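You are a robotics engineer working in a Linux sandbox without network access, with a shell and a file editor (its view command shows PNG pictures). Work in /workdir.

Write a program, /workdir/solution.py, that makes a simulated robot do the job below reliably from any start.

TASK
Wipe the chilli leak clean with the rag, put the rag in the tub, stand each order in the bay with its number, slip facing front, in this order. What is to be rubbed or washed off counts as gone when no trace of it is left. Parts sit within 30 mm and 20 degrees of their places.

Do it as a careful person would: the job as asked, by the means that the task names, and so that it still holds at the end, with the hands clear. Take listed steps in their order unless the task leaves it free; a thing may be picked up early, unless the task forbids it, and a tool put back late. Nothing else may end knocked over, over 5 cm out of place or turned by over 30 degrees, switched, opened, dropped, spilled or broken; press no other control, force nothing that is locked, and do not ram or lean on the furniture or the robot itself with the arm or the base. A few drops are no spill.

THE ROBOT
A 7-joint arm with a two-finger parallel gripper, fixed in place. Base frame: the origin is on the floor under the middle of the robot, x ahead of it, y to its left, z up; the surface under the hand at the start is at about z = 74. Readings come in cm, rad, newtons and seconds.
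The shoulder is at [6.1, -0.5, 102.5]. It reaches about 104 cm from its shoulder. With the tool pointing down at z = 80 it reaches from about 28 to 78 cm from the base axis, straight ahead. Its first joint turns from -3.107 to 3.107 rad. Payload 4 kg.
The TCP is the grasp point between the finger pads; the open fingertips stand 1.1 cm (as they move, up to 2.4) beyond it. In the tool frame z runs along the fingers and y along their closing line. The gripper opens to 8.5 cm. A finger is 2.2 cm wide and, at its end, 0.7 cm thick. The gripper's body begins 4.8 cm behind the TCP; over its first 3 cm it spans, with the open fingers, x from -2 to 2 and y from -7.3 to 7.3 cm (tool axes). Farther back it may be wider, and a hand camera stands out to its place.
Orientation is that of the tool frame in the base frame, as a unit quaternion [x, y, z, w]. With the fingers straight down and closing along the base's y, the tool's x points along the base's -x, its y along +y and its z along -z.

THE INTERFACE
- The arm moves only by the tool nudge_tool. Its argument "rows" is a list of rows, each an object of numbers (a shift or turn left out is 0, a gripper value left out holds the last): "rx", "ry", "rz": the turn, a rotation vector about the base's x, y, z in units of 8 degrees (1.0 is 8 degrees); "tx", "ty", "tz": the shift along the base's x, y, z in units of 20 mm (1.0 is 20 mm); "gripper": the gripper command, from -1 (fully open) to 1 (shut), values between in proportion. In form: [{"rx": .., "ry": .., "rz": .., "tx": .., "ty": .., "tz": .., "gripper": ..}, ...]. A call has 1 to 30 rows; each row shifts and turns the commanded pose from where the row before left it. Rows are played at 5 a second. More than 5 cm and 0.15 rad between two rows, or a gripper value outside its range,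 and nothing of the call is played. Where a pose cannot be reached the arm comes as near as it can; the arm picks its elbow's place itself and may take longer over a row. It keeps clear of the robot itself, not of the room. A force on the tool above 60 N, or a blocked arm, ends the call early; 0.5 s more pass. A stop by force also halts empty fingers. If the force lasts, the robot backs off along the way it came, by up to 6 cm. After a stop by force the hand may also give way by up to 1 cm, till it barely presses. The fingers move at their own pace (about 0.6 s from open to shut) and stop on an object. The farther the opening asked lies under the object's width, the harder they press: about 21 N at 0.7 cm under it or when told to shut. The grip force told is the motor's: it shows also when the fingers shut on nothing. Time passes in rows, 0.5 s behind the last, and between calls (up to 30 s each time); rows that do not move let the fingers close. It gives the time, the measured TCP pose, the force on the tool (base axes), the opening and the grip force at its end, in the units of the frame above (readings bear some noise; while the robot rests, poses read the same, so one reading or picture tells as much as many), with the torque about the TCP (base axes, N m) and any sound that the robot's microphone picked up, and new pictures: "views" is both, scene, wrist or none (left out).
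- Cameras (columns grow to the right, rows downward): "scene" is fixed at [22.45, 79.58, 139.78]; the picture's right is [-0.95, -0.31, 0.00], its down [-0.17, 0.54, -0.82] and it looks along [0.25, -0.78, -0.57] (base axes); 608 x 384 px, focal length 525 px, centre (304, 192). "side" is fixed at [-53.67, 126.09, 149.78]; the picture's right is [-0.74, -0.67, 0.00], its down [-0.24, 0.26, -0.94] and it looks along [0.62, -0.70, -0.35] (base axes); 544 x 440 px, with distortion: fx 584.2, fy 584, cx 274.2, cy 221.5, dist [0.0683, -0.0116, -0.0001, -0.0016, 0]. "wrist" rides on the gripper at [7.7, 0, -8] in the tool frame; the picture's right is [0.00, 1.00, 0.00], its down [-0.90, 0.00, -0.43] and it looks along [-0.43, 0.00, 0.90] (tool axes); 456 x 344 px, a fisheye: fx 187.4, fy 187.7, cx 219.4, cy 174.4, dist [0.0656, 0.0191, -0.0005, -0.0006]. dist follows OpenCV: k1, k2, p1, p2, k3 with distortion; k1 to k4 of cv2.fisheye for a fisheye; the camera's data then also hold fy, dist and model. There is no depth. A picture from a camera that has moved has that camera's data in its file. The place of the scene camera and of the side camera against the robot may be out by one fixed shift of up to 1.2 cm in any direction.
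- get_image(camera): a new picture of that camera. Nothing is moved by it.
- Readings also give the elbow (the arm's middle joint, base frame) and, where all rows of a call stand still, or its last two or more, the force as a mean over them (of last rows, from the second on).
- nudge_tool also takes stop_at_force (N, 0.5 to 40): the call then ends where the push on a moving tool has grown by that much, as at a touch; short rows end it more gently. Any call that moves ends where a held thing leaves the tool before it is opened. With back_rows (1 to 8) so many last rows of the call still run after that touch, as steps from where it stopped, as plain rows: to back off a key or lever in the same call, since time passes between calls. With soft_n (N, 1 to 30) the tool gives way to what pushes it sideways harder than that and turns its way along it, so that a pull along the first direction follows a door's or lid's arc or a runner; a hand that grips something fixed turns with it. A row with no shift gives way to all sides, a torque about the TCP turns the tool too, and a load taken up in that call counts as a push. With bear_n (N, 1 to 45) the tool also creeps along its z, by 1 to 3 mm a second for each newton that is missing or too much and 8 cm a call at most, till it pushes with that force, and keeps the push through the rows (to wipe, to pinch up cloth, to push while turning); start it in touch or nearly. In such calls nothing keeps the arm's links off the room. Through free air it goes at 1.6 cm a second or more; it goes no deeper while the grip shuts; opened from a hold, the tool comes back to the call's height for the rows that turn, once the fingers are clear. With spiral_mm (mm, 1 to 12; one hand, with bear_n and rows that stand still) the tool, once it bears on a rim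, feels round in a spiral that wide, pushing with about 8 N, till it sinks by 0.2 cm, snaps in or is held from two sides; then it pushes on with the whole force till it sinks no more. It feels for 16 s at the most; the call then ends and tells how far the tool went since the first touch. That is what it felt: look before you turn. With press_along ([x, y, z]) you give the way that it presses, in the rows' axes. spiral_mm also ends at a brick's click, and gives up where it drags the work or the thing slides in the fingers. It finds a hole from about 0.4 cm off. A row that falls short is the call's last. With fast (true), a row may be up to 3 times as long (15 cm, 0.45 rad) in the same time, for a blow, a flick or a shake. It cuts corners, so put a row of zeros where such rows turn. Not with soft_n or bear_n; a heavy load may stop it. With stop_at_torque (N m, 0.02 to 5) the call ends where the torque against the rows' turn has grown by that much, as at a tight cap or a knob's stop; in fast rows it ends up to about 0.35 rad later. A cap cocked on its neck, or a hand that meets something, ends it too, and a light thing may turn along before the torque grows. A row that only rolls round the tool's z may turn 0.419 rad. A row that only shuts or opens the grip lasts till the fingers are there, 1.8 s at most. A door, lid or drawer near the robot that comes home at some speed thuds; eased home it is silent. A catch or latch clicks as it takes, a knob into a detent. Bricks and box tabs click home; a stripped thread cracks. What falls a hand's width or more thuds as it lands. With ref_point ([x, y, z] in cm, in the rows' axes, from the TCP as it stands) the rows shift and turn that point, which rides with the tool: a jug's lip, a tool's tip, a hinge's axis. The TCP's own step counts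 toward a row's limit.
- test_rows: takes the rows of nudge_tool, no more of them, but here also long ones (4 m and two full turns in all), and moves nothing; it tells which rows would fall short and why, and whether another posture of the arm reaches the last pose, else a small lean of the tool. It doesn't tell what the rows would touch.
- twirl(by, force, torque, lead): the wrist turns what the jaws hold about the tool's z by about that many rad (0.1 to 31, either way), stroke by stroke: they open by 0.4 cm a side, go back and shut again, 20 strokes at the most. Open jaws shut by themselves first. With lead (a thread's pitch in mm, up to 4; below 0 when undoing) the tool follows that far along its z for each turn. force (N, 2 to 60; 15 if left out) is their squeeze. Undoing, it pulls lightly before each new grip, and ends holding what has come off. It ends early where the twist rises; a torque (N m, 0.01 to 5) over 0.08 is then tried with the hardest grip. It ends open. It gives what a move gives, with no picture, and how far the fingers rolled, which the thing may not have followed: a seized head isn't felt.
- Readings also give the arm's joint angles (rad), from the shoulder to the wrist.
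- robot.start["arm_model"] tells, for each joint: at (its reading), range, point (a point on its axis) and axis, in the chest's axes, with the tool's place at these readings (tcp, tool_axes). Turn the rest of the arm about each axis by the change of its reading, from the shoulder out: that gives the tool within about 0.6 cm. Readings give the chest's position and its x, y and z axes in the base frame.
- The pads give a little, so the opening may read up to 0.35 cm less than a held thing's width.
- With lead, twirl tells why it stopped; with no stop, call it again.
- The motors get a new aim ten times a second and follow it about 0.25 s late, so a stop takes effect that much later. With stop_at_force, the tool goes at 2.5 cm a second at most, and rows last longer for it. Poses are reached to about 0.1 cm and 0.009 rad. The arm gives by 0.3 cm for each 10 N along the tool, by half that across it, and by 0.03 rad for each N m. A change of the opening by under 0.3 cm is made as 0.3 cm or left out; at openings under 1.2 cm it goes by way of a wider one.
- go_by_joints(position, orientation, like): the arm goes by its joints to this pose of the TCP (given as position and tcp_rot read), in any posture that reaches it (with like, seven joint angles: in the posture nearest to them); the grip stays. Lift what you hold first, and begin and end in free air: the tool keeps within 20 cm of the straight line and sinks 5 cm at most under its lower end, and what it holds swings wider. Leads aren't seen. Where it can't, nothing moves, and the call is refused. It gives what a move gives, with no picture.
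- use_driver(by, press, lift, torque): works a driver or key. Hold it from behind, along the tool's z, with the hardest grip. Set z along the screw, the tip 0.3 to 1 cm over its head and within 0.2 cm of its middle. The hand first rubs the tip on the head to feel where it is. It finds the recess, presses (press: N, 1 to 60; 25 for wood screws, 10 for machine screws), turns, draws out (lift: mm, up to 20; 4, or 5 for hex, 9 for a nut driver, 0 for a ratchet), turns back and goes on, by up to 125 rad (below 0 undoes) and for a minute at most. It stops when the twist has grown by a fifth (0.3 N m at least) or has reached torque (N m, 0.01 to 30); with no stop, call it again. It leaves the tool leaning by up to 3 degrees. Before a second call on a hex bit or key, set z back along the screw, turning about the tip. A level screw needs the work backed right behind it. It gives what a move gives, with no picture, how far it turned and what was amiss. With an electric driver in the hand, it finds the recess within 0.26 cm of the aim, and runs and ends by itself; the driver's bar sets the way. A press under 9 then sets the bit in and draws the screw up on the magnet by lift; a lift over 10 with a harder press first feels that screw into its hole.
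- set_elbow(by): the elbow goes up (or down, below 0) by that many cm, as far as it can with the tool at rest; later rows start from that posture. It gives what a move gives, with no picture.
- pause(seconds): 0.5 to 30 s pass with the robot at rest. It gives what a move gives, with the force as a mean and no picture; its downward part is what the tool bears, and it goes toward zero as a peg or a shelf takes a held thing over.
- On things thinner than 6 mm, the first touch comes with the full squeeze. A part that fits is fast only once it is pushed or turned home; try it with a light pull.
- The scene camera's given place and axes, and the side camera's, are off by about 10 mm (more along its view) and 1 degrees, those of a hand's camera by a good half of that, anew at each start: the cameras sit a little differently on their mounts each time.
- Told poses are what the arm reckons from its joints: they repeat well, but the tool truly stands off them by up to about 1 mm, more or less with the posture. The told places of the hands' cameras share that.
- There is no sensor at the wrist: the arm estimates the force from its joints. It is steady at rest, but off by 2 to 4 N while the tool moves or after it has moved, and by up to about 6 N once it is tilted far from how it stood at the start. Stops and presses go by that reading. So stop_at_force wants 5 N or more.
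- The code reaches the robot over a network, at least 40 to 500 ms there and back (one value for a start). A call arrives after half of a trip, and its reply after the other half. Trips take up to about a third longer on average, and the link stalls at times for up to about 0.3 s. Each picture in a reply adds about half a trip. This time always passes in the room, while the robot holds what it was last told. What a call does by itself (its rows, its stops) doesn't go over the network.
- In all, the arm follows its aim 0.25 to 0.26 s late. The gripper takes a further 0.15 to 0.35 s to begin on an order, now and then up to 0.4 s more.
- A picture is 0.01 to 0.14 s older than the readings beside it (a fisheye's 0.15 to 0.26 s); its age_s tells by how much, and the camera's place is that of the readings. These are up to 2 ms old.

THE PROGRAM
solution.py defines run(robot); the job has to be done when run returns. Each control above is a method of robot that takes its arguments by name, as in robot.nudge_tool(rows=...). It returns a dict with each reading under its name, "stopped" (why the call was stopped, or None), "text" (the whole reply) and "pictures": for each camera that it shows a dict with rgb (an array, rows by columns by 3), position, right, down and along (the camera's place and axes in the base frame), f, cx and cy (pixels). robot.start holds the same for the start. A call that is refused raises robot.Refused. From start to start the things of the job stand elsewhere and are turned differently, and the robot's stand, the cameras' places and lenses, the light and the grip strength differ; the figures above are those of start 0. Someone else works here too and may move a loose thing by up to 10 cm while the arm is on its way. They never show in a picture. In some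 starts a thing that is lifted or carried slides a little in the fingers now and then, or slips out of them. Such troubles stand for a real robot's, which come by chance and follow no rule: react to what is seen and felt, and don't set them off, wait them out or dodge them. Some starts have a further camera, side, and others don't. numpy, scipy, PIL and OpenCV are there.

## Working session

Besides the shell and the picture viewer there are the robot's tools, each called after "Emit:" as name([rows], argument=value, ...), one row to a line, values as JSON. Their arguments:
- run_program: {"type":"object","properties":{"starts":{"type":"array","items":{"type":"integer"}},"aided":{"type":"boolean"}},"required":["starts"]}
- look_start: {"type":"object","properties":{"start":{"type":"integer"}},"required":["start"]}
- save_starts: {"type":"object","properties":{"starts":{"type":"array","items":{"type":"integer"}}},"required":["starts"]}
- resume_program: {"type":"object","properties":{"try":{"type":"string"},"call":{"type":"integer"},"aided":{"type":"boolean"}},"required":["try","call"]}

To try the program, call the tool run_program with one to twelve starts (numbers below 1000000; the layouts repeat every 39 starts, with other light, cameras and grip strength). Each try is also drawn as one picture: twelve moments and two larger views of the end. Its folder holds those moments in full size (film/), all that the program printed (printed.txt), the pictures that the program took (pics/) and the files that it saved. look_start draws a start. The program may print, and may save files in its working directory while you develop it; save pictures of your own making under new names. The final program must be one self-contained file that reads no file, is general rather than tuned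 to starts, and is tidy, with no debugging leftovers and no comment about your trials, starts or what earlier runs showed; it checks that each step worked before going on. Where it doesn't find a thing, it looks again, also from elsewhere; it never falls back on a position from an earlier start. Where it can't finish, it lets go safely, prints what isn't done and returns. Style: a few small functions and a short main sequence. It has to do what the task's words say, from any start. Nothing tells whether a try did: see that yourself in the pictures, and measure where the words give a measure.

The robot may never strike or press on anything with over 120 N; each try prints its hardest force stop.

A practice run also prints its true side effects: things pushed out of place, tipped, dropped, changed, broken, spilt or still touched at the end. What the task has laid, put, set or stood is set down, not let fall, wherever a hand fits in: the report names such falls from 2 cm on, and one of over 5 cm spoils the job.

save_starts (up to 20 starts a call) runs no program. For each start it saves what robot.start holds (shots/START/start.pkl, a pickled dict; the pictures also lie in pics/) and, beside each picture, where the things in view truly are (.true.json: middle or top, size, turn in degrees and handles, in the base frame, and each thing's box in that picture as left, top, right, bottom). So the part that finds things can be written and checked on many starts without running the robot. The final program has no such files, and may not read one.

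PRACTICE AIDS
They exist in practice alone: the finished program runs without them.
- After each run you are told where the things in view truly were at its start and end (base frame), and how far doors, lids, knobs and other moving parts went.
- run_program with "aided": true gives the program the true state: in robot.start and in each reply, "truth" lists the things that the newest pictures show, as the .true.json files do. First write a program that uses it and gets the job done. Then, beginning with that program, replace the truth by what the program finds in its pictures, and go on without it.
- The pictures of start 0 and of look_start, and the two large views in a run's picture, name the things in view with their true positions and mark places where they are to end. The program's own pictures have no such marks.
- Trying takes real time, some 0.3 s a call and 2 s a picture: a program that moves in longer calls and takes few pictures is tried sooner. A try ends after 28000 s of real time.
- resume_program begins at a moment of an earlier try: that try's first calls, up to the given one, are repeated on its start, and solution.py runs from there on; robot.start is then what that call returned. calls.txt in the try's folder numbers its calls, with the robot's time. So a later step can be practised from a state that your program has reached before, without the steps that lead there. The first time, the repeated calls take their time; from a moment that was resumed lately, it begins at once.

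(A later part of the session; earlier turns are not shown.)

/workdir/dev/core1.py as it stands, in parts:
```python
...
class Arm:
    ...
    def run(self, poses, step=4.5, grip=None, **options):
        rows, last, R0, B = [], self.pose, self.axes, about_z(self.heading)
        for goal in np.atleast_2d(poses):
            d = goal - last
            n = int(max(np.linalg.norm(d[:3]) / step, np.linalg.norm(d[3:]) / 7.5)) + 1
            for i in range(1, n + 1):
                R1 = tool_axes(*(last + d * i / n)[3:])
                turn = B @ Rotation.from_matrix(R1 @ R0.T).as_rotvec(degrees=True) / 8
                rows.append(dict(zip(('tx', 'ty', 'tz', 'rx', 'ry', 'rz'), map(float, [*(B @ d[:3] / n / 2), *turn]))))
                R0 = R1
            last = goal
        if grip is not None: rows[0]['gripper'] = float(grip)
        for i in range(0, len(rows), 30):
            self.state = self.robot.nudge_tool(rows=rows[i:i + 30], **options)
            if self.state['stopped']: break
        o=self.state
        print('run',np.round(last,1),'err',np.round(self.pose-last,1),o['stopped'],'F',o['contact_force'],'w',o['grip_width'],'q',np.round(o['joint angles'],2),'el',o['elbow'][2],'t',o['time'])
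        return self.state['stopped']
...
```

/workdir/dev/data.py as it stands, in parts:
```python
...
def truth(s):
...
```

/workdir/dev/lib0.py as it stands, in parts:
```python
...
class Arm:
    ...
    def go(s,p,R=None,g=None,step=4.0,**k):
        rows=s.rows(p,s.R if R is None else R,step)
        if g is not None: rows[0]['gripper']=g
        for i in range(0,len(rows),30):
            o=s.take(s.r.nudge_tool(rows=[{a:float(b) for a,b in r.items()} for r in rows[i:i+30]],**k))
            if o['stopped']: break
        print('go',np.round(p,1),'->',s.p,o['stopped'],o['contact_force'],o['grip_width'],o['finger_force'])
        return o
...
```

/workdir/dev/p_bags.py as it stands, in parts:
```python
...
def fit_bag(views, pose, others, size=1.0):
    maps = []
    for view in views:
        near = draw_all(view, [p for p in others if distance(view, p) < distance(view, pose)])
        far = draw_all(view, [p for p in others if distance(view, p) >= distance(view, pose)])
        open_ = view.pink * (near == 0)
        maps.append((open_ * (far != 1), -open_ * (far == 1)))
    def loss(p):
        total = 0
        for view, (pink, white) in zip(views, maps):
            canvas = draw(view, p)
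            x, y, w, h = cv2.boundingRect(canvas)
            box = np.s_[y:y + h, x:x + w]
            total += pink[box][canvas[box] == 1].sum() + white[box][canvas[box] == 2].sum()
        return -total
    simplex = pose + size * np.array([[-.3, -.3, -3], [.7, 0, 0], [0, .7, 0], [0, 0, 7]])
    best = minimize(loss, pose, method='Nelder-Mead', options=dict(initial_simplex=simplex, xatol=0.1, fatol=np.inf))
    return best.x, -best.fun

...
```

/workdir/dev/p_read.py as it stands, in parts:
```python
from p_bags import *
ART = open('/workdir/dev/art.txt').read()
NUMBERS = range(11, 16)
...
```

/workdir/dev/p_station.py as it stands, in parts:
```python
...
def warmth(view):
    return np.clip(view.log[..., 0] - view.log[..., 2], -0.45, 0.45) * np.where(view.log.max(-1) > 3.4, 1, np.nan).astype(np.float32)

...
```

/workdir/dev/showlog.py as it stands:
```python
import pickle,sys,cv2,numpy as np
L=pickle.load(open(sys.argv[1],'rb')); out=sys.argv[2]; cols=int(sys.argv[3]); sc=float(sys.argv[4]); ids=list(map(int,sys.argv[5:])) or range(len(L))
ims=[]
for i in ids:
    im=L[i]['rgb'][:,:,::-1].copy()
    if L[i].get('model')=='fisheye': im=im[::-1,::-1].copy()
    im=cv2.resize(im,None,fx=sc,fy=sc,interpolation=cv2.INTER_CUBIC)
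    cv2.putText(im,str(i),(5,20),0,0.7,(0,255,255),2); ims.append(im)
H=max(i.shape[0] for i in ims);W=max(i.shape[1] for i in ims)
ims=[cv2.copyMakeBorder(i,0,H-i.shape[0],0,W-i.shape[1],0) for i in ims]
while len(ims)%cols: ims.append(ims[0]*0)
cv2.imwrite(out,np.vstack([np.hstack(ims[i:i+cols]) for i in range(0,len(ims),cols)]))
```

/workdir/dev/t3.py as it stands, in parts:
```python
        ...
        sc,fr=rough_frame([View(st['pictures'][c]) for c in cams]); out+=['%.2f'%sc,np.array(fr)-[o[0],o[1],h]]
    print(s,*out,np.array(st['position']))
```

```bash
cd /workdir; python3 - <<'E'
import pickle,numpy as np
for r in ('004','005','006'):
    L=pickle.load(open(f'runs/{r}_start0/log.pkl','rb'))
    for i,p in enumerate(L): print(r,i,p['cam'],p.get('tag'),np.round(p['tcp'],1),np.round(p['rot'],2))
E
cat runs/006_start0/printed.txt | cut -c1-200 | head -30; python3 dev/showlog.py runs/006_start0/log.pkl dev/a.png 3 1.0
```

```text
path [ 49.  32. 103.] 90 0 -> [ 49.01  31.97 103.05] None F [-1.7, 0.1, -1.2] w 2.11 19.6 q [0.305, 0.646, -0.674, 1.127, 0.391, 1.487, 0.663] el [30.01, 6.9, 136.31] t 98.5
path [ 59.  11. 103.] 90 0 -> [ 59.07  11.   102.96] None F [-1.1, 0.1, -0.2] w 2.11 19.9 q [-0.124, 0.667, -0.677, 1.094, 0.394, 1.504, 1.107] el [31.39, -3.8, 135.8] t 100.3
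path [59. 11. 85.] 90 0 -> [58.96 11.03 84.96] None F [-0.7, 0.8, -0.5] w 2.11 20.6 q [-0.131, 0.829, -0.618, 1.424, 0.517, 1.052, 0.983] el [36.39, -4.69, 131.21] t 101.9
path [59. 11. 80.] 90 0 -> [59.02 11.04 82.62] stopped in row 7: the force on the tool changed by as much as was asked; the commanded pose now lies on the row's line, as far along as the tool got F [-
rub [59.1  10.68 81.78] None [-3.4, -3.4, 9.9] 2.16 107.6
path [59.1 10.7 89.8] 90 0 -> [58.91 10.91 89.27] None F [-2.8, 0.5, 0.3] w 2.11 20.0 q [-0.134, 0.777, -0.627, 1.363, 0.463, 1.157, 1.03] el [34.8, -4.6, 132.79] t 109.0
path [59.  3. 93.] 90 0 -> [59.04  2.95 92.98] None F [-2.5, -0.1, -1.9] w 2.11 20.2 q [-0.3, 0.714, -0.649, 1.354, 0.431, 1.216, 1.192] el [31.79, -8.71, 134.6] t 110.3
[{'name': 'rag', 'centre': [59.2, 2.9, 90.3], 'corners': [[54.6, -1.6, 89.8], [62.4, -2.8, 89.0], [62.5, 7.5, 89.0], [56.0, 8.9, 90.4]], 'top_z': 94.4, 'own_corners': [[59.3, 9.2, 89.4], [58.1, 8.4, 8
path [59. 11. 85.] 90 0 -> [59.01 11.05 84.97] None F [-2.4, -0.9, -1.0] w 2.11 20.3 q [-0.113, 0.822, -0.585, 1.417, 0.487, 1.049, 1.0] el [36.31, -4.12, 131.4] t 111.7
path [59. 11. 80.] 90 0 -> [59.02 11.07 82.63] stopped in row 7: the force on the tool changed by as much as was asked; the commanded pose now lies on the row's line, as far along as the tool got F [-
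rub [56.6  10.7  81.62] None [-4.4, -4.2, 9.9] 2.16 117.4
path [56.6 10.7 89.6] 90 0 -> [56.44 10.89 89.07] None F [-1.0, -0.4, 0.1] w 2.11 19.7 q [-0.147, 0.721, -0.611, 1.471, 0.431, 1.087, 1.03] el [33.1, -4.6, 134.3] t 118.7
path [59.  3. 93.] 90 0 -> [59.07  3.05 93.08] None F [-2.4, 0.1, -0.9] w 2.11 19.9 q [-0.283, 0.705, -0.618, 1.351, 0.41, 1.215, 1.208] el [31.72, -8.11, 134.8] t 119.8
[{'name': 'rag', 'centre': [59.2, 2.9, 90.3], 'corners': [[54.6, -1.5, 89.8], [62.4, -2.8, 89.2], [62.8, 7.4, 89.2], [55.7, 8.8, 90.5]], 'top_z': 94.5, 'own_corners': [[57.8, 8.9, 89.7], [57.1, 8.1, 8
path [59. 11. 85.] 90 0 -> [58.94 11.01 84.88] None F [-3.1, 1.0, -0.9] w 2.11 19.9 q [-0.103, 0.813, -0.56, 1.424, 0.464, 1.037, 1.019] el [36.1, -3.78, 131.58] t 121.4
path [59. 11. 80.] 90 0 -> [59.1  11.03 82.24] stopped in row 8: the force on the tool changed by as much as was asked; the commanded pose now lies on the row's line, as far along as the tool got F [-
rub [61.67 10.6  81.7 ] None [-1.8, -3.7, 6.9] 2.11 127.4
path [61.7 10.6 89.7] 90 0 -> [61.39 10.88 89.01] None F [-2.2, -0.8, -1.1] w 2.11 19.6 q [-0.093, 0.817, -0.562, 1.257, 0.419, 1.197, 1.096] el [36.29, -3.49, 131.52] t 128.7
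path [59.  3. 93.] 90 0 -> [58.95  3.03 93.07] None F [-0.8, 1.3, -1.8] w 2.11 19.5 q [-0.271, 0.693, -0.588, 1.36, 0.387, 1.201, 1.222] el [31.49, -7.72, 135.09] t 129.8
[{'name': 'rag', 'centre': [59.1, 2.9, 90.3], 'corners': [[54.5, -1.6, 89.9], [62.4, -2.8, 89.3], [62.8, 7.2, 89.2], [55.6, 8.8, 90.6]], 'top_z': 94.5, 'own_corners': [[58.0, 9.0, 89.4], [56.8, 8.0, 8Traceback (most recent call last):
  File "<stdin>", line 4, in <module>
KeyError: 'tcp'
```

View /workdir/dev/a.png

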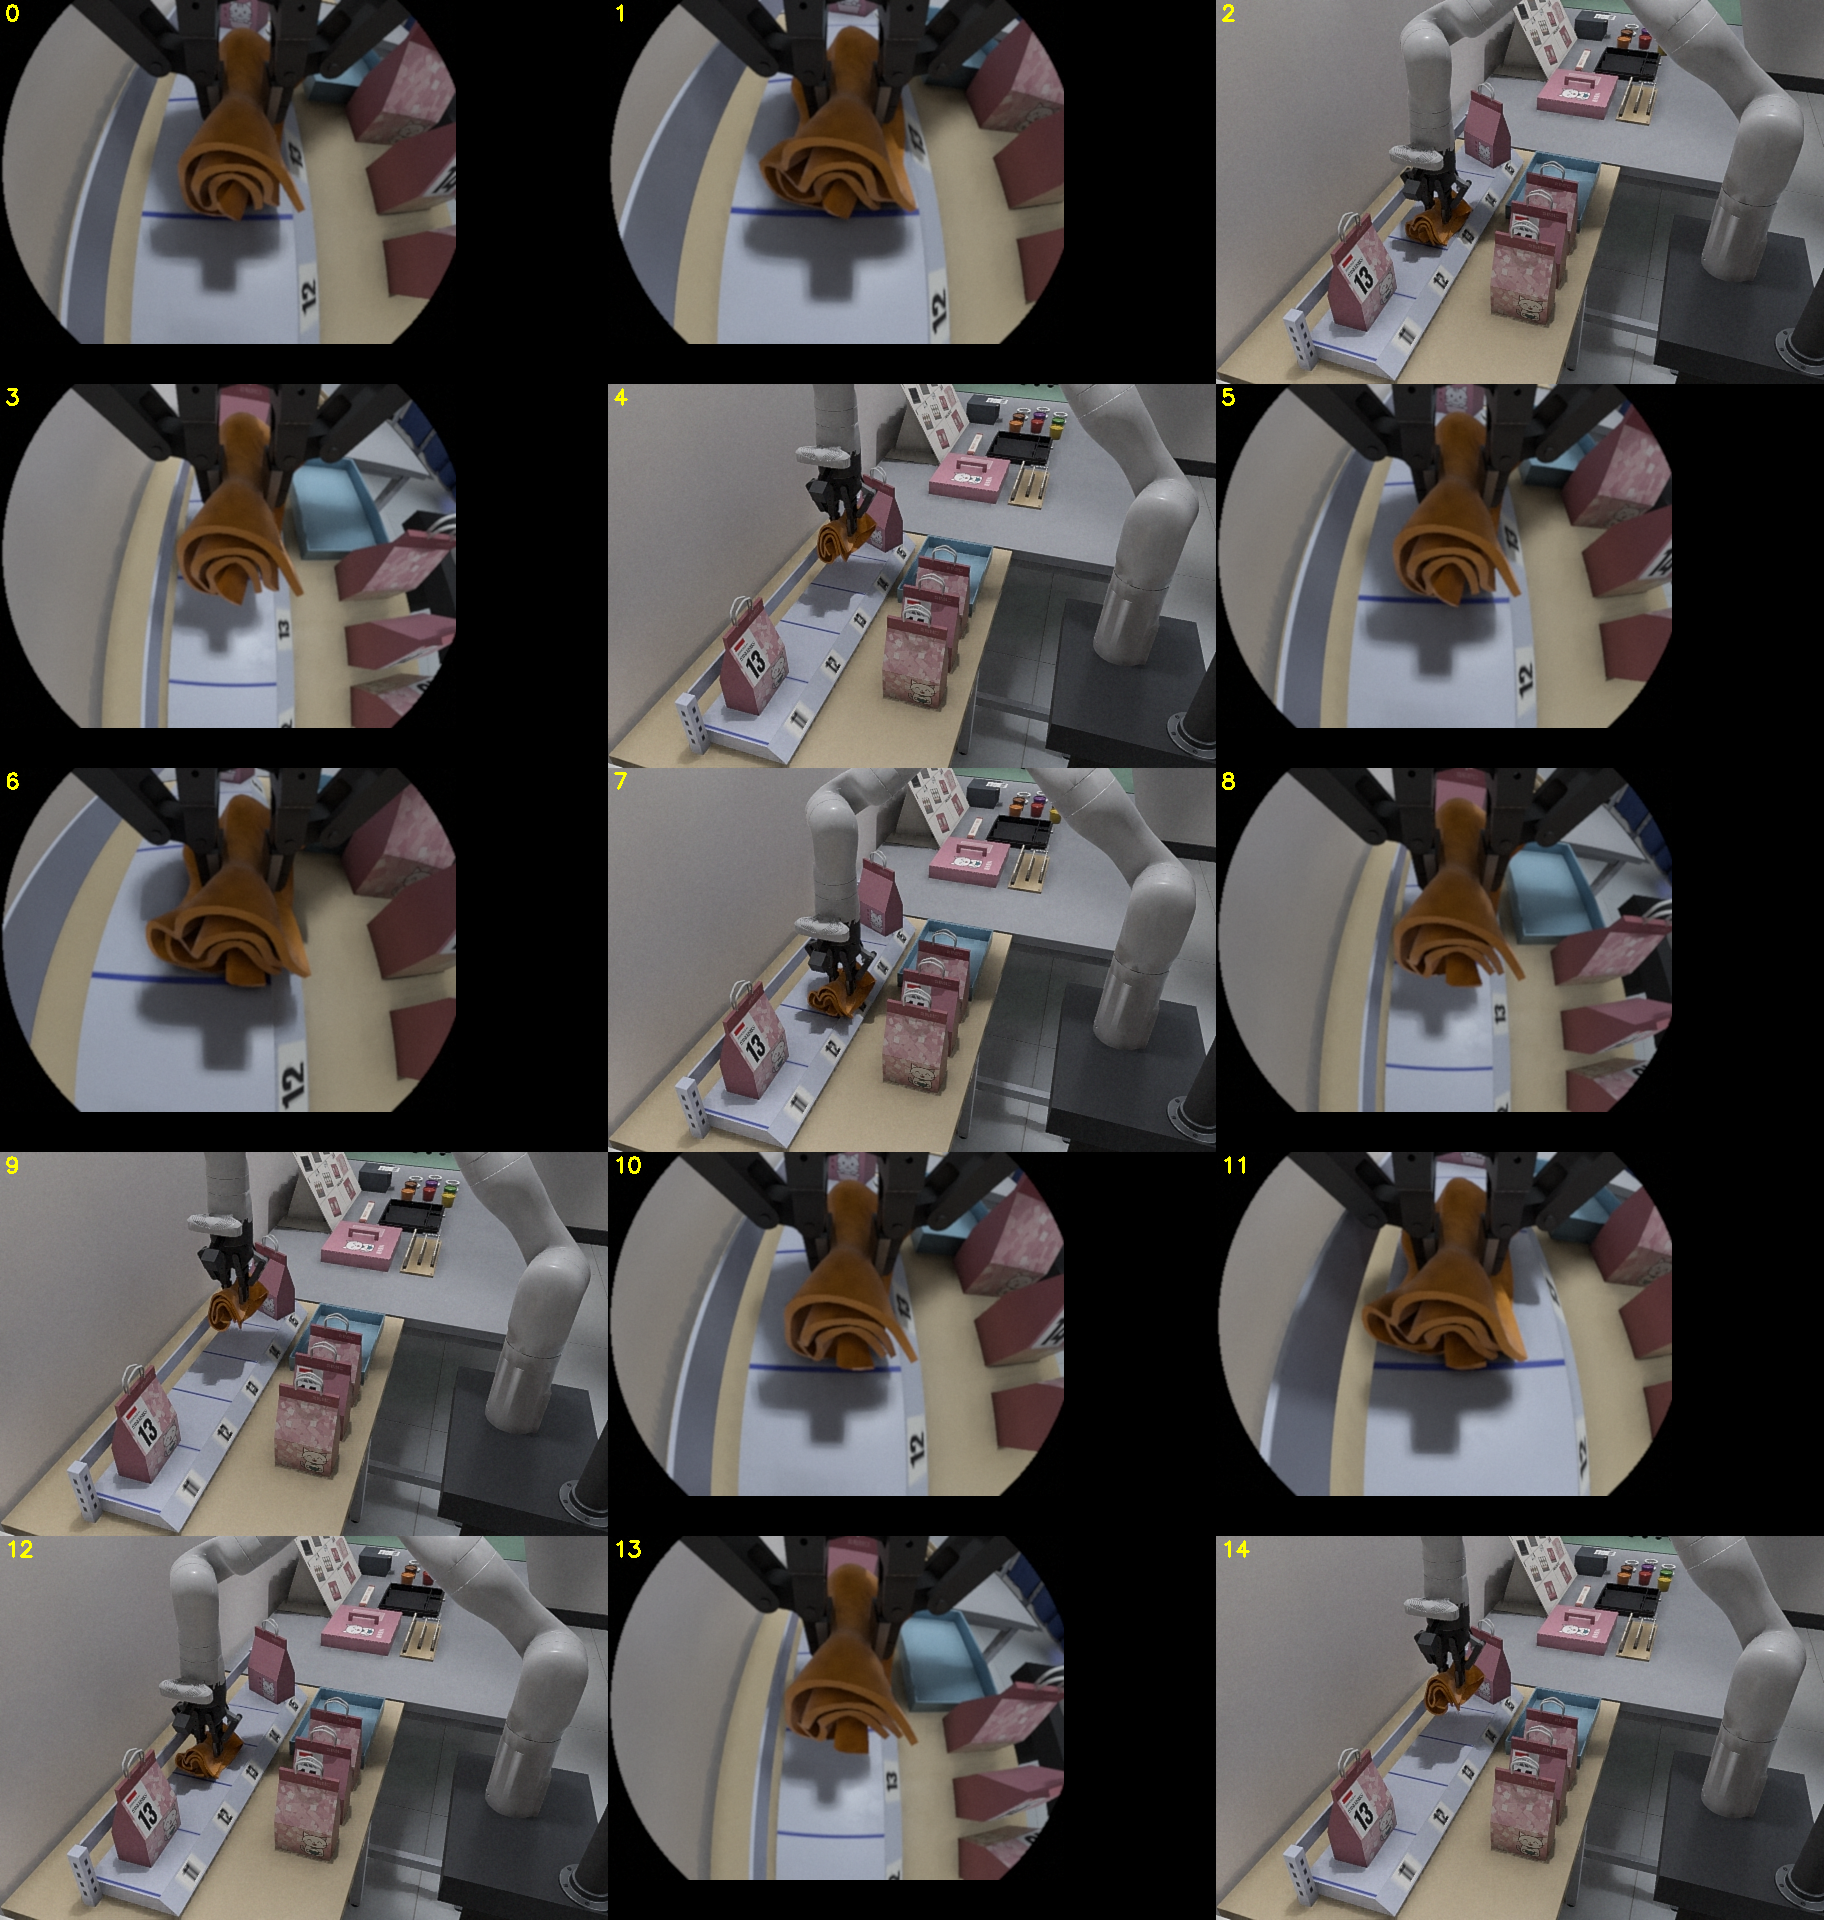

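```bash
cd /workdir; cat > dev/main.py <<'E'
"""Wipe the chilli leak, put the rag in the tub, and stand each order bag in its bay.

Lengths are in cm and angles in degrees. Places are in the station's frame: its origin lies under
the middle bay, x runs to the wall and y to the left.
A bag's pose is (x, y, yaw), with yaw 0 when its slip faces front.
A box is (x, y, yaw, half depth, half width), seen from above.
A hand pose is (x, y, z, yaw, lean): yaw is where the camera side points, and lean lifts that side.
"""
import itertools

import cv2
import numpy as np
from scipy import ndimage, optimize, sparse
from scipy.spatial.transform import Rotation

# The station.
TABLE_Z, SHELF_Z = 74.0, 77.7
FRONT, FOOT, BRINK, BACK, SIDE = -31.5, -9.0, -6.0, 17.5, 39.0
BAY_Y = 25 - 12.5 * np.arange(5)
SHELF, RAIL = (-1.5, 0, 0, 7.5, 32), (9, 0, 0, 3, 34)

# A bag: half its base and fold, and the heights of its box, gable and fold.
DEEP, WIDE, FOLD = 2.8, 4.8, 0.4
BOX, GABLE, TALL = 6.0, 13.0, 15.2

# The arm, and the heights at which it works.
SHOULDER, UPPER_ARM, FOREARM, WRIST = np.array([6.0, 0.0, 102.5]), 42.1, 31.4, 31.0
CAMERA = np.array([7.7, 0.0, -8.0])
OPEN, AJAR, SHUT = -1.0, -0.2, 1.0
GRIP_HEIGHT, CARRY_GAP, HOVER_Z, RAG_Z, EYE_Z = 15.6, 1.2, 101.0, 104.0, 112.0

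FIRST_NUMBER = 11
PRINT = """
@ART@
"""
GLYPHS = np.float32([['#+.'.index(c) for c in word] for word in PRINT.split()]).reshape(13, 5, 16).swapaxes(0, 1)


class Upset(Exception):
    """Something is not as expected, so the station has to be looked over again."""


# ---------------------------------------------------------------- geometry

def wrap(angle):
    return (angle + 180) % 360 - 180


def about_z(angle):
    c, s = np.cos(np.radians(angle)), np.sin(np.radians(angle))
    return np.array([[c, -s, 0], [s, c, 0], [0, 0, 1]])


def lattice(*ranges):
    """All points of a grid, with their coordinates along the last axis."""
    return np.stack(np.broadcast_arrays(*np.meshgrid(*ranges, indexing='ij')), -1).astype(float)


def plane(xs, ys, z):
    return lattice(xs, ys, [z])[:, :, 0]


def ground(x):
    return np.where(np.asarray(x) > (FOOT + BRINK) / 2, SHELF_Z, TABLE_Z)


def gap(a, b):
    """Clearance between two boxes, below 0 where they overlap. Their entries may be arrays."""
    widest = -np.inf
    for p, q in ((a, b), (b, a)):
        for turn, half in ((0, p[3]), (90, p[4])):
            axis, skew = np.radians(p[2] + turn), np.radians(p[2] + turn - q[2])
            apart = abs((q[0] - p[0]) * np.cos(axis) + (q[1] - p[1]) * np.sin(axis))
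            widest = np.maximum(widest, apart - half - q[3] * abs(np.cos(skew)) - q[4] * abs(np.sin(skew)))
    return widest


def clearance(box, boxes):
    return np.min([gap(box, other) for other in boxes], axis=0)


def footprint(pose):
    return (*np.moveaxis(np.asarray(pose, float), -1, 0), DEEP, WIDE)


def tool_axes(yaw, lean):
    a, b = np.broadcast_arrays(np.radians(yaw), np.radians(lean))
    x = np.stack([np.cos(a) * np.cos(b), np.sin(a) * np.cos(b), np.sin(b)], -1)
    z = np.stack([np.cos(a) * np.sin(b), np.sin(a) * np.sin(b), -np.cos(b)], -1)
    return np.stack([x, np.cross(z, x), z], -1)


# ---------------------------------------------------------------- pictures

class View:
    """A picture of the wrist camera: its colour measures, and the camera's place in the station."""

    def __init__(self, picture, frame, mount):
        self.picture = picture
        self.place(frame, mount)
        smooth = cv2.GaussianBlur(picture['rgb'].astype(np.float32), (0, 0), 0.7) + 4
        self.grey = smooth[..., 1]
        red, green, blue = np.moveaxis(np.log(smooth), -1, 0)
        lit = smooth.max(-1) > 0.3 * np.percentile(smooth, 75)
        self.warmth = np.where(lit, red - blue - np.median((red - blue)[lit]), np.nan)
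        self.known = lit & (np.arange(len(lit)) < picture['cy'] + 48)[:, None]  # the fingers show below
        redness = red - green + 0.45 * (blue - green)  # the same for grey, beige and orange
        self.redness = np.where(self.known, redness - np.median(redness[self.known]), np.nan)
        self.pink = np.nan_to_num(np.clip((self.redness - 0.11) / 0.07, -1, 1))

    def place(self, frame, mount):
        """frame: the station's x, y and heading. mount: the camera's shift and turn off its told place."""
        axes = np.array([self.picture[name] for name in ('right', 'down', 'along')])
        self.eye = (self.picture['position'] + mount[:3] @ axes - [*frame[:2], 0]) @ about_z(frame[2])
        self.axes = Rotation.from_rotvec(mount[3:], degrees=True).as_matrix() @ axes @ about_z(frame[2])

    def project(self, points):
        lens, ray = self.picture, (points - self.eye) @ self.axes.T
        off_axis = np.hypot(ray[..., :1], ray[..., 1:2]) + 1e-9
        angle = np.minimum(np.arctan2(off_axis, ray[..., 2:]), 1.6)
        radius = angle * np.polyval([*lens['dist'][::-1], 1], angle ** 2)
        return ray[..., :2] / off_axis * radius * [lens['f'], lens['fy']] + [lens['cx'], lens['cy']]

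    def sample(self, image, points):
        """The image's values at these points of the station; nan outside the picture."""
        pixels = self.project(points).astype(np.float32).reshape(len(points), -1, 2)
        values = cv2.remap(image.astype(np.float32), pixels, None, cv2.INTER_LINEAR, borderValue=np.nan)
        return values.reshape(points.shape[:-1])


def consensus(maps):
    """Mean over the views that see a place, drawn toward 0 where few do."""
    return np.nansum(maps, axis=0) / (np.isfinite(maps).sum(0) + 0.5)


# ---------------------------------------------------------------- the station

def rough_frame(views):
    """How well a beige table round a bluish shelf matches at best, and the frame at which it does."""
    cells = plane(np.arange(-30, 150), np.arange(-130, 130), TABLE_Z)
    beige = consensus([np.clip(view.sample(view.warmth, cells) / 0.1 - 1, -1, 1) for view in views])
    matches = []
    for heading in range(-90, 91, 3):
        x, y, _ = np.moveaxis(plane(np.arange(-60, 61), np.arange(-60, 61), 0) @ about_z(heading), -1, 0)
        outside = np.max([FRONT - x, x - BACK, abs(y) - SIDE], axis=0)
        shelf = (x > FOOT) & (abs(y) < SHELF[4])
        pattern = np.select([shelf & (x < -4), shelf & (x < 12), outside < 0, outside < 7], [-1.0, 0, 1, -1])
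        score = cv2.filter2D(beige, -1, pattern / abs(pattern).sum(), borderType=cv2.BORDER_CONSTANT)
        matches.append((score.max(), (*cells.reshape(-1, 3)[score.argmax(), :2], heading)))
    return max(matches)


def sight_edges(view, reach):
    """Rays to the table's edges and the bay lines, with the points and normals that they belong to."""
    edges = [((x, y, TABLE_Z), (n, 0, 0), False) for x, n in ((FRONT, 1), (FOOT, -1), (BACK, -1)) for y in range(-30, 31, 3)]
    edges += [((x, n * SIDE, TABLE_Z), (0, -n, 0), False) for n in (1, -1) for x in range(-28, 15, 3)]
    edges += [((x, y, SHELF_Z), (0, 1, 0), True) for y in (BAY_Y[1:] + BAY_Y[:-1]) / 2 for x in (-4.5, -1.5, 1.5, 4.5)]
    points, normals, is_line = map(np.array, zip(*edges))
    shifts = np.arange(-reach - 1, reach + 1.05, 0.1)
    strips = lattice(shifts, np.linspace(-1.2, 1.2, 7)) @ np.stack([normals, np.cross(normals, [0, 0, 1])], 1)[:, None]
    profiles = view.sample(view.warmth.clip(-0.45, 0.45), points[:, None, None] + strips).mean(-1)
    windows, t = np.lib.stride_tricks.sliding_window_view(profiles, 21, axis=1), np.linspace(-1, 1, 21)
    step, line = t * np.exp(-2 * t * t), np.exp(-8 * t * t).mean() - np.exp(-8 * t * t)
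    response = np.where(is_line[:, None], windows @ line / line.clip(0).sum(), windows @ step / step.clip(0).sum())
    rays = (points + shifts[10 + response.argmax(1), None] * normals - view.eye) @ view.axes.T
    seen = np.nan_to_num(response.max(1)) > 0.07
    return rays[seen], points[seen], normals[seen]


def calibrate(views, frame):
    """The station's frame and the camera's mount that lay the edges where the views show them."""
    def misses(guess, sightings):
        result = [guess[3:] / 2]
        for view, (rays, points, normals) in zip(views, sightings):
            view.place(guess[:3], guess[3:])
            rays, spans = rays @ view.axes, points - view.eye
            off = ((rays * spans[:, 2:] / rays[:, 2:] - spans) * normals).sum(1)
            result.append(off * 40 / np.linalg.norm(spans, axis=1))
        return np.concatenate(result)

    guess = np.r_[frame, np.zeros(6)]
    for reach in (5, 3, 1.5, 1):
        for view in views:
            view.place(guess[:3], guess[3:])
        sightings = [sight_edges(view, reach) for view in views]
        guess = optimize.least_squares(misses, guess, args=(sightings,), loss='cauchy', f_scale=reach / 5).x
    if (abs(misses(guess, sightings)) < 0.3).sum() < 25 * len(views):
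        raise Upset('the edges of the station were not found')
    return guess[:3], guess[3:]


# ---------------------------------------------------------------- the bags

def outline(corners):
    return np.linspace(corners, np.roll(corners, -1, axis=0), 4, endpoint=False).reshape(-1, 3)


def ring(depth, z):
    return outline([(depth, WIDE, z), (depth, -WIDE, z), (-depth, -WIDE, z), (-depth, WIDE, z)])


def on_slant(*places):
    """Points at (y, z) on the slanting face that bears the slip."""
    return np.array([(-np.interp(z, [BOX, GABLE], [DEEP, FOLD]), y, z) for y, z in places])


BODY = np.vstack([ring(DEEP, 0), ring(DEEP, BOX), ring(FOLD, GABLE)])
BAND = np.vstack([ring(FOLD, GABLE), ring(FOLD, TALL)])
SLIP = outline(on_slant((4.6, BOX), (-0.2, BOX), (-0.2, GABLE), (4.6, GABLE)))
SLIP_NORMAL = np.array([BOX - GABLE, 0, DEEP - FOLD]) / np.hypot(GABLE - BOX, DEEP - FOLD)
NUMBER = on_slant((2.2, 8.3), (0.45, 8.3), (2.2, 10.0))  # its middle, right side and top
PINK, WHITE = 1, 2


def on_bag(pose, points):
    return points @ about_z(pose[2]).T + [pose[0], pose[1], ground(pose[0])]


def facing(view, pose):
    """Cosine of the angle under which the view sees a bag's slip."""
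    ray = view.eye - on_bag(pose, NUMBER[0])
    return about_z(pose[2]) @ SLIP_NORMAL @ ray / np.linalg.norm(ray)


def distance(view, pose):
    return np.linalg.norm(view.eye[:2] - pose[:2])


def draw(view, poses):
    """What the view would show of bags at these poses: PINK paper, WHITE slips and 0 elsewhere."""
    canvas = np.zeros(view.pink.shape, np.uint8)
    for pose in sorted(poses, key=lambda pose: -distance(view, pose)):
        for part, ink in [(BODY, PINK), (BAND, PINK)] + [(SLIP, WHITE)] * int(facing(view, pose) > 0):
            cv2.fillConvexPoly(canvas, cv2.convexHull(np.int32(view.project(on_bag(pose, part)) * 16)), ink, shift=4)
    return canvas


def agreement(views, pose, others=()):
    """From 1 where a bag's visible paper all looks pink to -1 where none does, and that paper's pixel count."""
    total = count = 0
    for view in views:
        hidden = draw(view, [other for other in others if distance(view, other) < distance(view, pose)])
        paper = (draw(view, [pose]) == PINK) & (hidden == 0) & view.known
        total, count = total + view.pink[paper].sum(), count + paper.sum()
    return total / (count + 1), count


def fit_bag(views, pose, others):
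    """The pose near the given one that explains the most pink, and how much it explains."""
    gains = []
    for view in views:
        before = draw(view, [other for other in others if distance(view, other) < distance(view, pose)])
        behind = draw(view, [other for other in others if distance(view, other) >= distance(view, pose)]) == PINK
        gains.append((view.pink * (before == 0) * ~behind, -view.pink * (before == 0) * behind))

    def loss(guess):
        canvases = [draw(view, [guess]) for view in views]
        return -sum(pink[canvas == PINK].sum() + white[canvas == WHITE].sum() for canvas, (pink, white) in zip(canvases, gains))

    simplex = pose + np.array([[-0.3, -0.3, -3], [0.7, 0, 0], [0, 0.7, 0], [0, 0, 7]])
    best = optimize.minimize(loss, pose, method='Nelder-Mead', options=dict(initial_simplex=simplex, xatol=0.1, fatol=np.inf))
    return best.x, -best.fun


def likely_folds(views):
    """Poses at which the views agree on a dark red line at the height of a bag's fold."""
    cells = plane(np.arange(FRONT - 4, 12, 0.5), np.arange(-SIDE - 3, SIDE + 3, 0.5), 0)
    cells[..., 2] = ground(cells[..., 0]) + TALL - 0.8
    red = consensus([view.sample(view.redness, cells).clip(0, 0.5) - 0.25 for view in views])
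    yaws, scores, span = range(0, 180, 6), [], np.arange(-8, 8.1, 0.5)
    for yaw in yaws:
        x, y, _ = abs(np.moveaxis(plane(span, span, 0) @ about_z(yaw), -1, 0))
        line, around = (x < 0.5) & (y < WIDE), (x < 2.5) & (y < WIDE + 2)
        scores.append(cv2.filter2D(red, -1, line / line.sum() - 0.5 * around / around.sum()))
    scores, poses = np.array(scores), []
    for _ in range(2 * len(BAY_Y)):
        k, i, j = np.unravel_index(scores.argmax(), scores.shape)
        poses += [np.array([*cells[i, j, :2], yaws[k] - turn]) for turn in (0, 180)]
        scores[:, np.linalg.norm(cells[..., :2] - cells[i, j, :2], axis=-1) < 4] = -1
    return poses


def find_bags(views):
    """The poses of the bags that stand upright."""
    bags = []
    for pose in sorted(likely_folds(views), key=lambda pose: -agreement(views, pose)[0]):
        if len(bags) < len(BAY_Y) and all(gap(footprint(pose), footprint(bag)) > -1.5 for bag in bags):
            bags.append(fit_bag(views, pose, bags)[0])
    for i in range(len(bags)):
        fits = [fit_bag(views, bags[i] + [0, 0, turn], bags[:i] + bags[i + 1:]) for turn in (0, 180)]
        bags[i] = max(fits, key=lambda fit: fit[1])[0]
    return [bag for i, bag in enumerate(bags) if agreement(views, bag, bags[:i] + bags[i + 1:])[0] > 0.5]


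def likeness(view, middle, right, top):
    """How well each number matches the print that has its middle, right side and top at these points."""
    glyphs = [cv2.GaussianBlur(cv2.resize(np.pad(g, 1, constant_values=2), None, fx=2, fy=2), (0, 0), 1.3) for g in GLYPHS]
    v, u = np.moveaxis(lattice(np.arange(-24, 25) / 13, np.arange(-26, 27) / 16), -1, 0)[..., None]
    best = np.zeros(len(glyphs))
    for stretch, slant in itertools.product((0.9, 1, 1.1), (-0.1, 0, 0.1)):
        patch = np.nan_to_num(view.sample(view.grey, middle + (u + slant * v) * (right - middle) - stretch * v * (top - middle)))
        best = np.maximum(best, [cv2.matchTemplate(patch, glyph, cv2.TM_CCOEFF_NORMED).max() for glyph in glyphs])
    return best


def clear_reading(readings, least):
    """The best of these readings, if it matches at least so well; else all zeros."""
    return max([reading for reading in readings if reading.max() > least], key=max, default=np.zeros(len(GLYPHS)))


def read_slip(views, pose):
    return clear_reading([likeness(view, *on_bag(pose, NUMBER)) for view in views if facing(view, pose) > 0.2], 0.85)


def read_bays(views):
    """Each number's bay. Where labels are hidden or blurred, the numbers are taken to rise from the left."""
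    label = np.array([[-7.7, 0, 75.6], [-7.7, -1.3, 75.6], [-6.98, 0, 76.49]])
    readings = np.array([clear_reading([likeness(view, *(label + [0, y, 0])) for view in views], 0.8) for y in BAY_Y])
    return BAY_Y[optimize.linear_sum_assignment(readings.T + 0.05 * np.eye(len(BAY_Y)), maximize=True)[1]]


# ---------------------------------------------------------------- rag, tub and leak

def colour_map(views, bags, cells, test):
    """For each cell, how far the views that see it past the bags agree that it passes the colour test."""
    maps = []
    for view in views:
        free = view.known & (cv2.dilate(draw(view, bags), np.ones((9, 9), np.uint8)) == 0)
        maps.append(view.sample(np.where(free, test(view), np.nan), cells))
    return np.array(maps)


def find_patch(views, bags, test, height):
    """The box round the largest patch of a colour, with yaw across its long side; None if there is none."""
    cells = plane(np.arange(FRONT - 4, BACK, 0.5), np.arange(-SIDE - 4, SIDE + 4, 0.5), height)
    patches, count = ndimage.label(consensus(colour_map(views, bags, cells, test)) > 0.5)
    sizes = np.bincount(patches.ravel())[1:]
    if not count or sizes.max() < 100:
        return None
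    (x, y), (a, b), yaw = cv2.minAreaRect(cells[patches == sizes.argmax() + 1][:, :2].astype(np.float32))
    return x, y, yaw + 90 * (a > b), min(a, b) / 2, max(a, b) / 2


def find_rag(views, bags):
    return find_patch(views, bags, lambda view: (view.warmth > 0.9) & (view.redness < 0.3), SHELF_Z - 0.5)


def find_tub(views, bags):
    return find_patch(views, bags, lambda view: (view.redness < -0.09) & (view.warmth < -0.15), SHELF_Z - 0.5)


def find_stain(views, bags):
    """The places on the shelf that look red."""
    cells = plane(np.arange(BRINK, 5, 0.2), np.arange(-31, 31, 0.2), SHELF_Z)
    red = consensus(colour_map(views, bags, cells, lambda view: view.redness > 0.12)) > 0.4
    return cells[ndimage.binary_opening(red, np.ones((2, 2)))][:, :2]


# ---------------------------------------------------------------- the arm

class Arm:
    """The robot, commanded in the station's frame."""

    def __init__(self, robot):
        self.robot, self.state = robot, robot.start
        self.frame, self.mount = np.zeros(3), np.zeros(6)

    def from_base(self, point):
        return (np.asarray(point) - [*self.frame[:2], 0]) @ about_z(self.frame[2])

    def bearing(self, point):
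        x, y, _ = np.moveaxis(np.asarray(point)[..., :3] - self.from_base(SHOULDER), -1, 0)
        return np.degrees(np.arctan2(y, x))

    def hand(self, x, y, z, yaw, lean=0):
        """A hand pose, with its yaw counted so that the last joint need not pass its limit."""
        out = self.bearing([x, y, z])
        return np.array([x, y, z, out + wrap(yaw - out), lean], float)

    @property
    def axes(self):
        return about_z(-self.frame[2]) @ Rotation.from_quat(self.state['tcp_rot']).as_matrix()

    @property
    def pose(self):
        axes = self.axes
        yaw, lean = np.degrees([np.arctan2(axes[0, 1], -axes[1, 1]), np.arcsin(axes[2, 0])])
        return self.hand(*self.from_base(self.state['position']), yaw, lean)

    @property
    def holding(self):
        return self.state['finger_force'] > 5 and 0.3 < self.state['grip_width'] < 6

    def reaches(self, poses, steepest=110):
        """Whether the joints allow these hand poses, with the elbow up and the upper arm no steeper than given."""
        axes = tool_axes(poses[..., 3], poses[..., 4])
        wrist = poses[..., :3] - WRIST * axes[..., 2] - self.from_base(SHOULDER)
        span, out = np.linalg.norm(wrist, axis=-1), np.arctan2(wrist[..., 1], wrist[..., 0])
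        upper, fore = (np.arcsin(wrist[..., 2] / span) + sign * np.arccos(np.clip((a * a + span * span - b * b) / (2 * a * span), -1, 1))
                       for sign, a, b in ((1, UPPER_ARM, FOREARM), (-1, FOREARM, UPPER_ARM)))
        forearm = np.stack([np.cos(out) * np.cos(fore), np.sin(out) * np.cos(fore), np.sin(fore)], -1)
        x, y, z = np.einsum('...i,...ij->j...', forearm, axes)
        bend, roll = np.degrees(np.arccos(z)), np.degrees(np.arctan2(y, x))
        return ((span > 30) & (span < 72.3) & (np.degrees(upper) < steepest) & (bend > 22) & (bend < 110)
                & (abs(roll) < 145) & (abs(poses[..., 3] - self.bearing(poses)) < 150))

    def play(self, rows, **options):
        """Play the rows, and tell why they were stopped, if they were."""
        for i in range(0, len(rows), 30):
            self.state = self.robot.nudge_tool(rows=rows[i:i + 30], **options)
            if self.state['stopped']:
                return self.state['stopped']

    def rows(self, poses, step):
        rows, last, axes, to_base = [], self.pose, self.axes, about_z(self.frame[2])
        for goal in poses:
            count = 1 + int(max(np.linalg.norm((goal - last)[:3]) / step, np.linalg.norm((goal - last)[3:]) / 7.5))
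            for pose in np.linspace(last, goal, count + 1)[1:]:
                turn = Rotation.from_matrix(tool_axes(*pose[3:]) @ axes.T).as_rotvec(degrees=True)
                values = np.r_[to_base @ (pose - last)[:3] / 2, to_base @ turn / 8]
                rows.append(dict(zip(('tx', 'ty', 'tz', 'rx', 'ry', 'rz'), values.tolist())))
                last, axes = pose, tool_axes(*pose[3:])
        return rows

    def move(self, *poses, step=4.5):
        """Go through these hand poses, and check that the last is reached."""
        stopped = self.play(self.rows(poses, step) + [{}])
        if stopped or np.linalg.norm(self.pose[:3] - poses[-1][:3]) > 1.5:
            raise Upset(stopped or 'the arm fell short')

    def at_height(self, z):
        return np.r_[self.pose[:2], z, self.pose[3:]]

    def travel(self, pose, height=HOVER_Z):
        """Go to a hand pose by way of a height that clears the bags."""
        self.move(self.at_height(max(self.pose[2], height)), np.r_[pose[:2], max(pose[2], height), pose[3:]], pose)

    def lower(self, z, force, step=0.5):
        """Go down to z or till the hand meets something; tell whether it did."""
        return bool(self.play(self.rows([self.at_height(z)], step), stop_at_force=force))

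    def grip(self, command):
        self.play([{'gripper': command}, {}])

    def unwind(self, place):
        """Go by the joints to a place in free air, with the elbow up and the wrist well within its range."""
        out = self.bearing(place) + self.frame[2]
        roll = np.clip(np.degrees(self.state['joint angles'][6]), -100, 100)
        self.state = self.robot.go_by_joints(
            position=(about_z(self.frame[2]) @ place + [*self.frame[:2], 0]).tolist(),
            orientation=Rotation.from_matrix(tool_axes(out + roll, 0)).as_quat().tolist(),
            like=np.radians([out, 17, 0, 86, 0, 80, roll]).tolist())

    def look(self):
        return View(self.robot.get_image(camera='wrist')['pictures']['wrist'], self.frame, self.mount)

    def look_at(self, target, eye):
        """A view of the target from the eye point, or from as near to it as the arm gets."""
        options = lattice(np.linspace(0, 0.6, 7), np.arange(-180, 181, 15), np.arange(0, 41, 5)).reshape(-1, 3)
        eyes = eye + options[:, :1] * (np.array([-12, 0, EYE_Z]) - eye)
        axes = tool_axes(options[:, 1], options[:, 2])
        poses = np.column_stack([eyes - axes @ CAMERA, options[:, 1:]])
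        x, y, z = np.einsum('ni,nij->jn', target - eyes, axes)
        aim = np.hypot(np.degrees(np.arctan2(y, np.hypot(x, z))) / 2, np.degrees(np.arctan2(x, z)) + 12)
        cost = aim + 3 * np.linalg.norm(eyes - eye, axis=1) + 0.06 * abs(poses[:, 3] - self.pose[3]) + 0.05 * poses[:, 4]
        clear = (poses[:, 2] > HOVER_Z - 0.5) & (poses[:, 0] < 5) & (poses[:, 0] - WRIST * axes[:, 0, 2] < 5)
        self.travel(poses[np.where(clear & self.reaches(poses, steepest=90), cost, np.inf).argmin()])
        return self.look()


# ---------------------------------------------------------------- what stands where

class Station:
    """What the robot knows of the station. The bags and their bays are listed by rising number."""

    def __init__(self, arm):
        self.arm = arm
        self.bags, self.bays, self.rag, self.tub = [], None, None, None
        self.stain = np.zeros((0, 2))

    def locate(self):
        arm = self.arm
        views = [View(arm.state['pictures']['wrist'], arm.frame, arm.mount)]
        out = arm.bearing(arm.pose)
        arm.move(np.r_[about_z(out)[:2, 0] * 38 + SHOULDER[:2], 114, arm.pose[3:]])
        for bearing in (0, -45, 45, None):
            views.append(arm.look())
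            match, frame = rough_frame(views)
            if match > 0.2:
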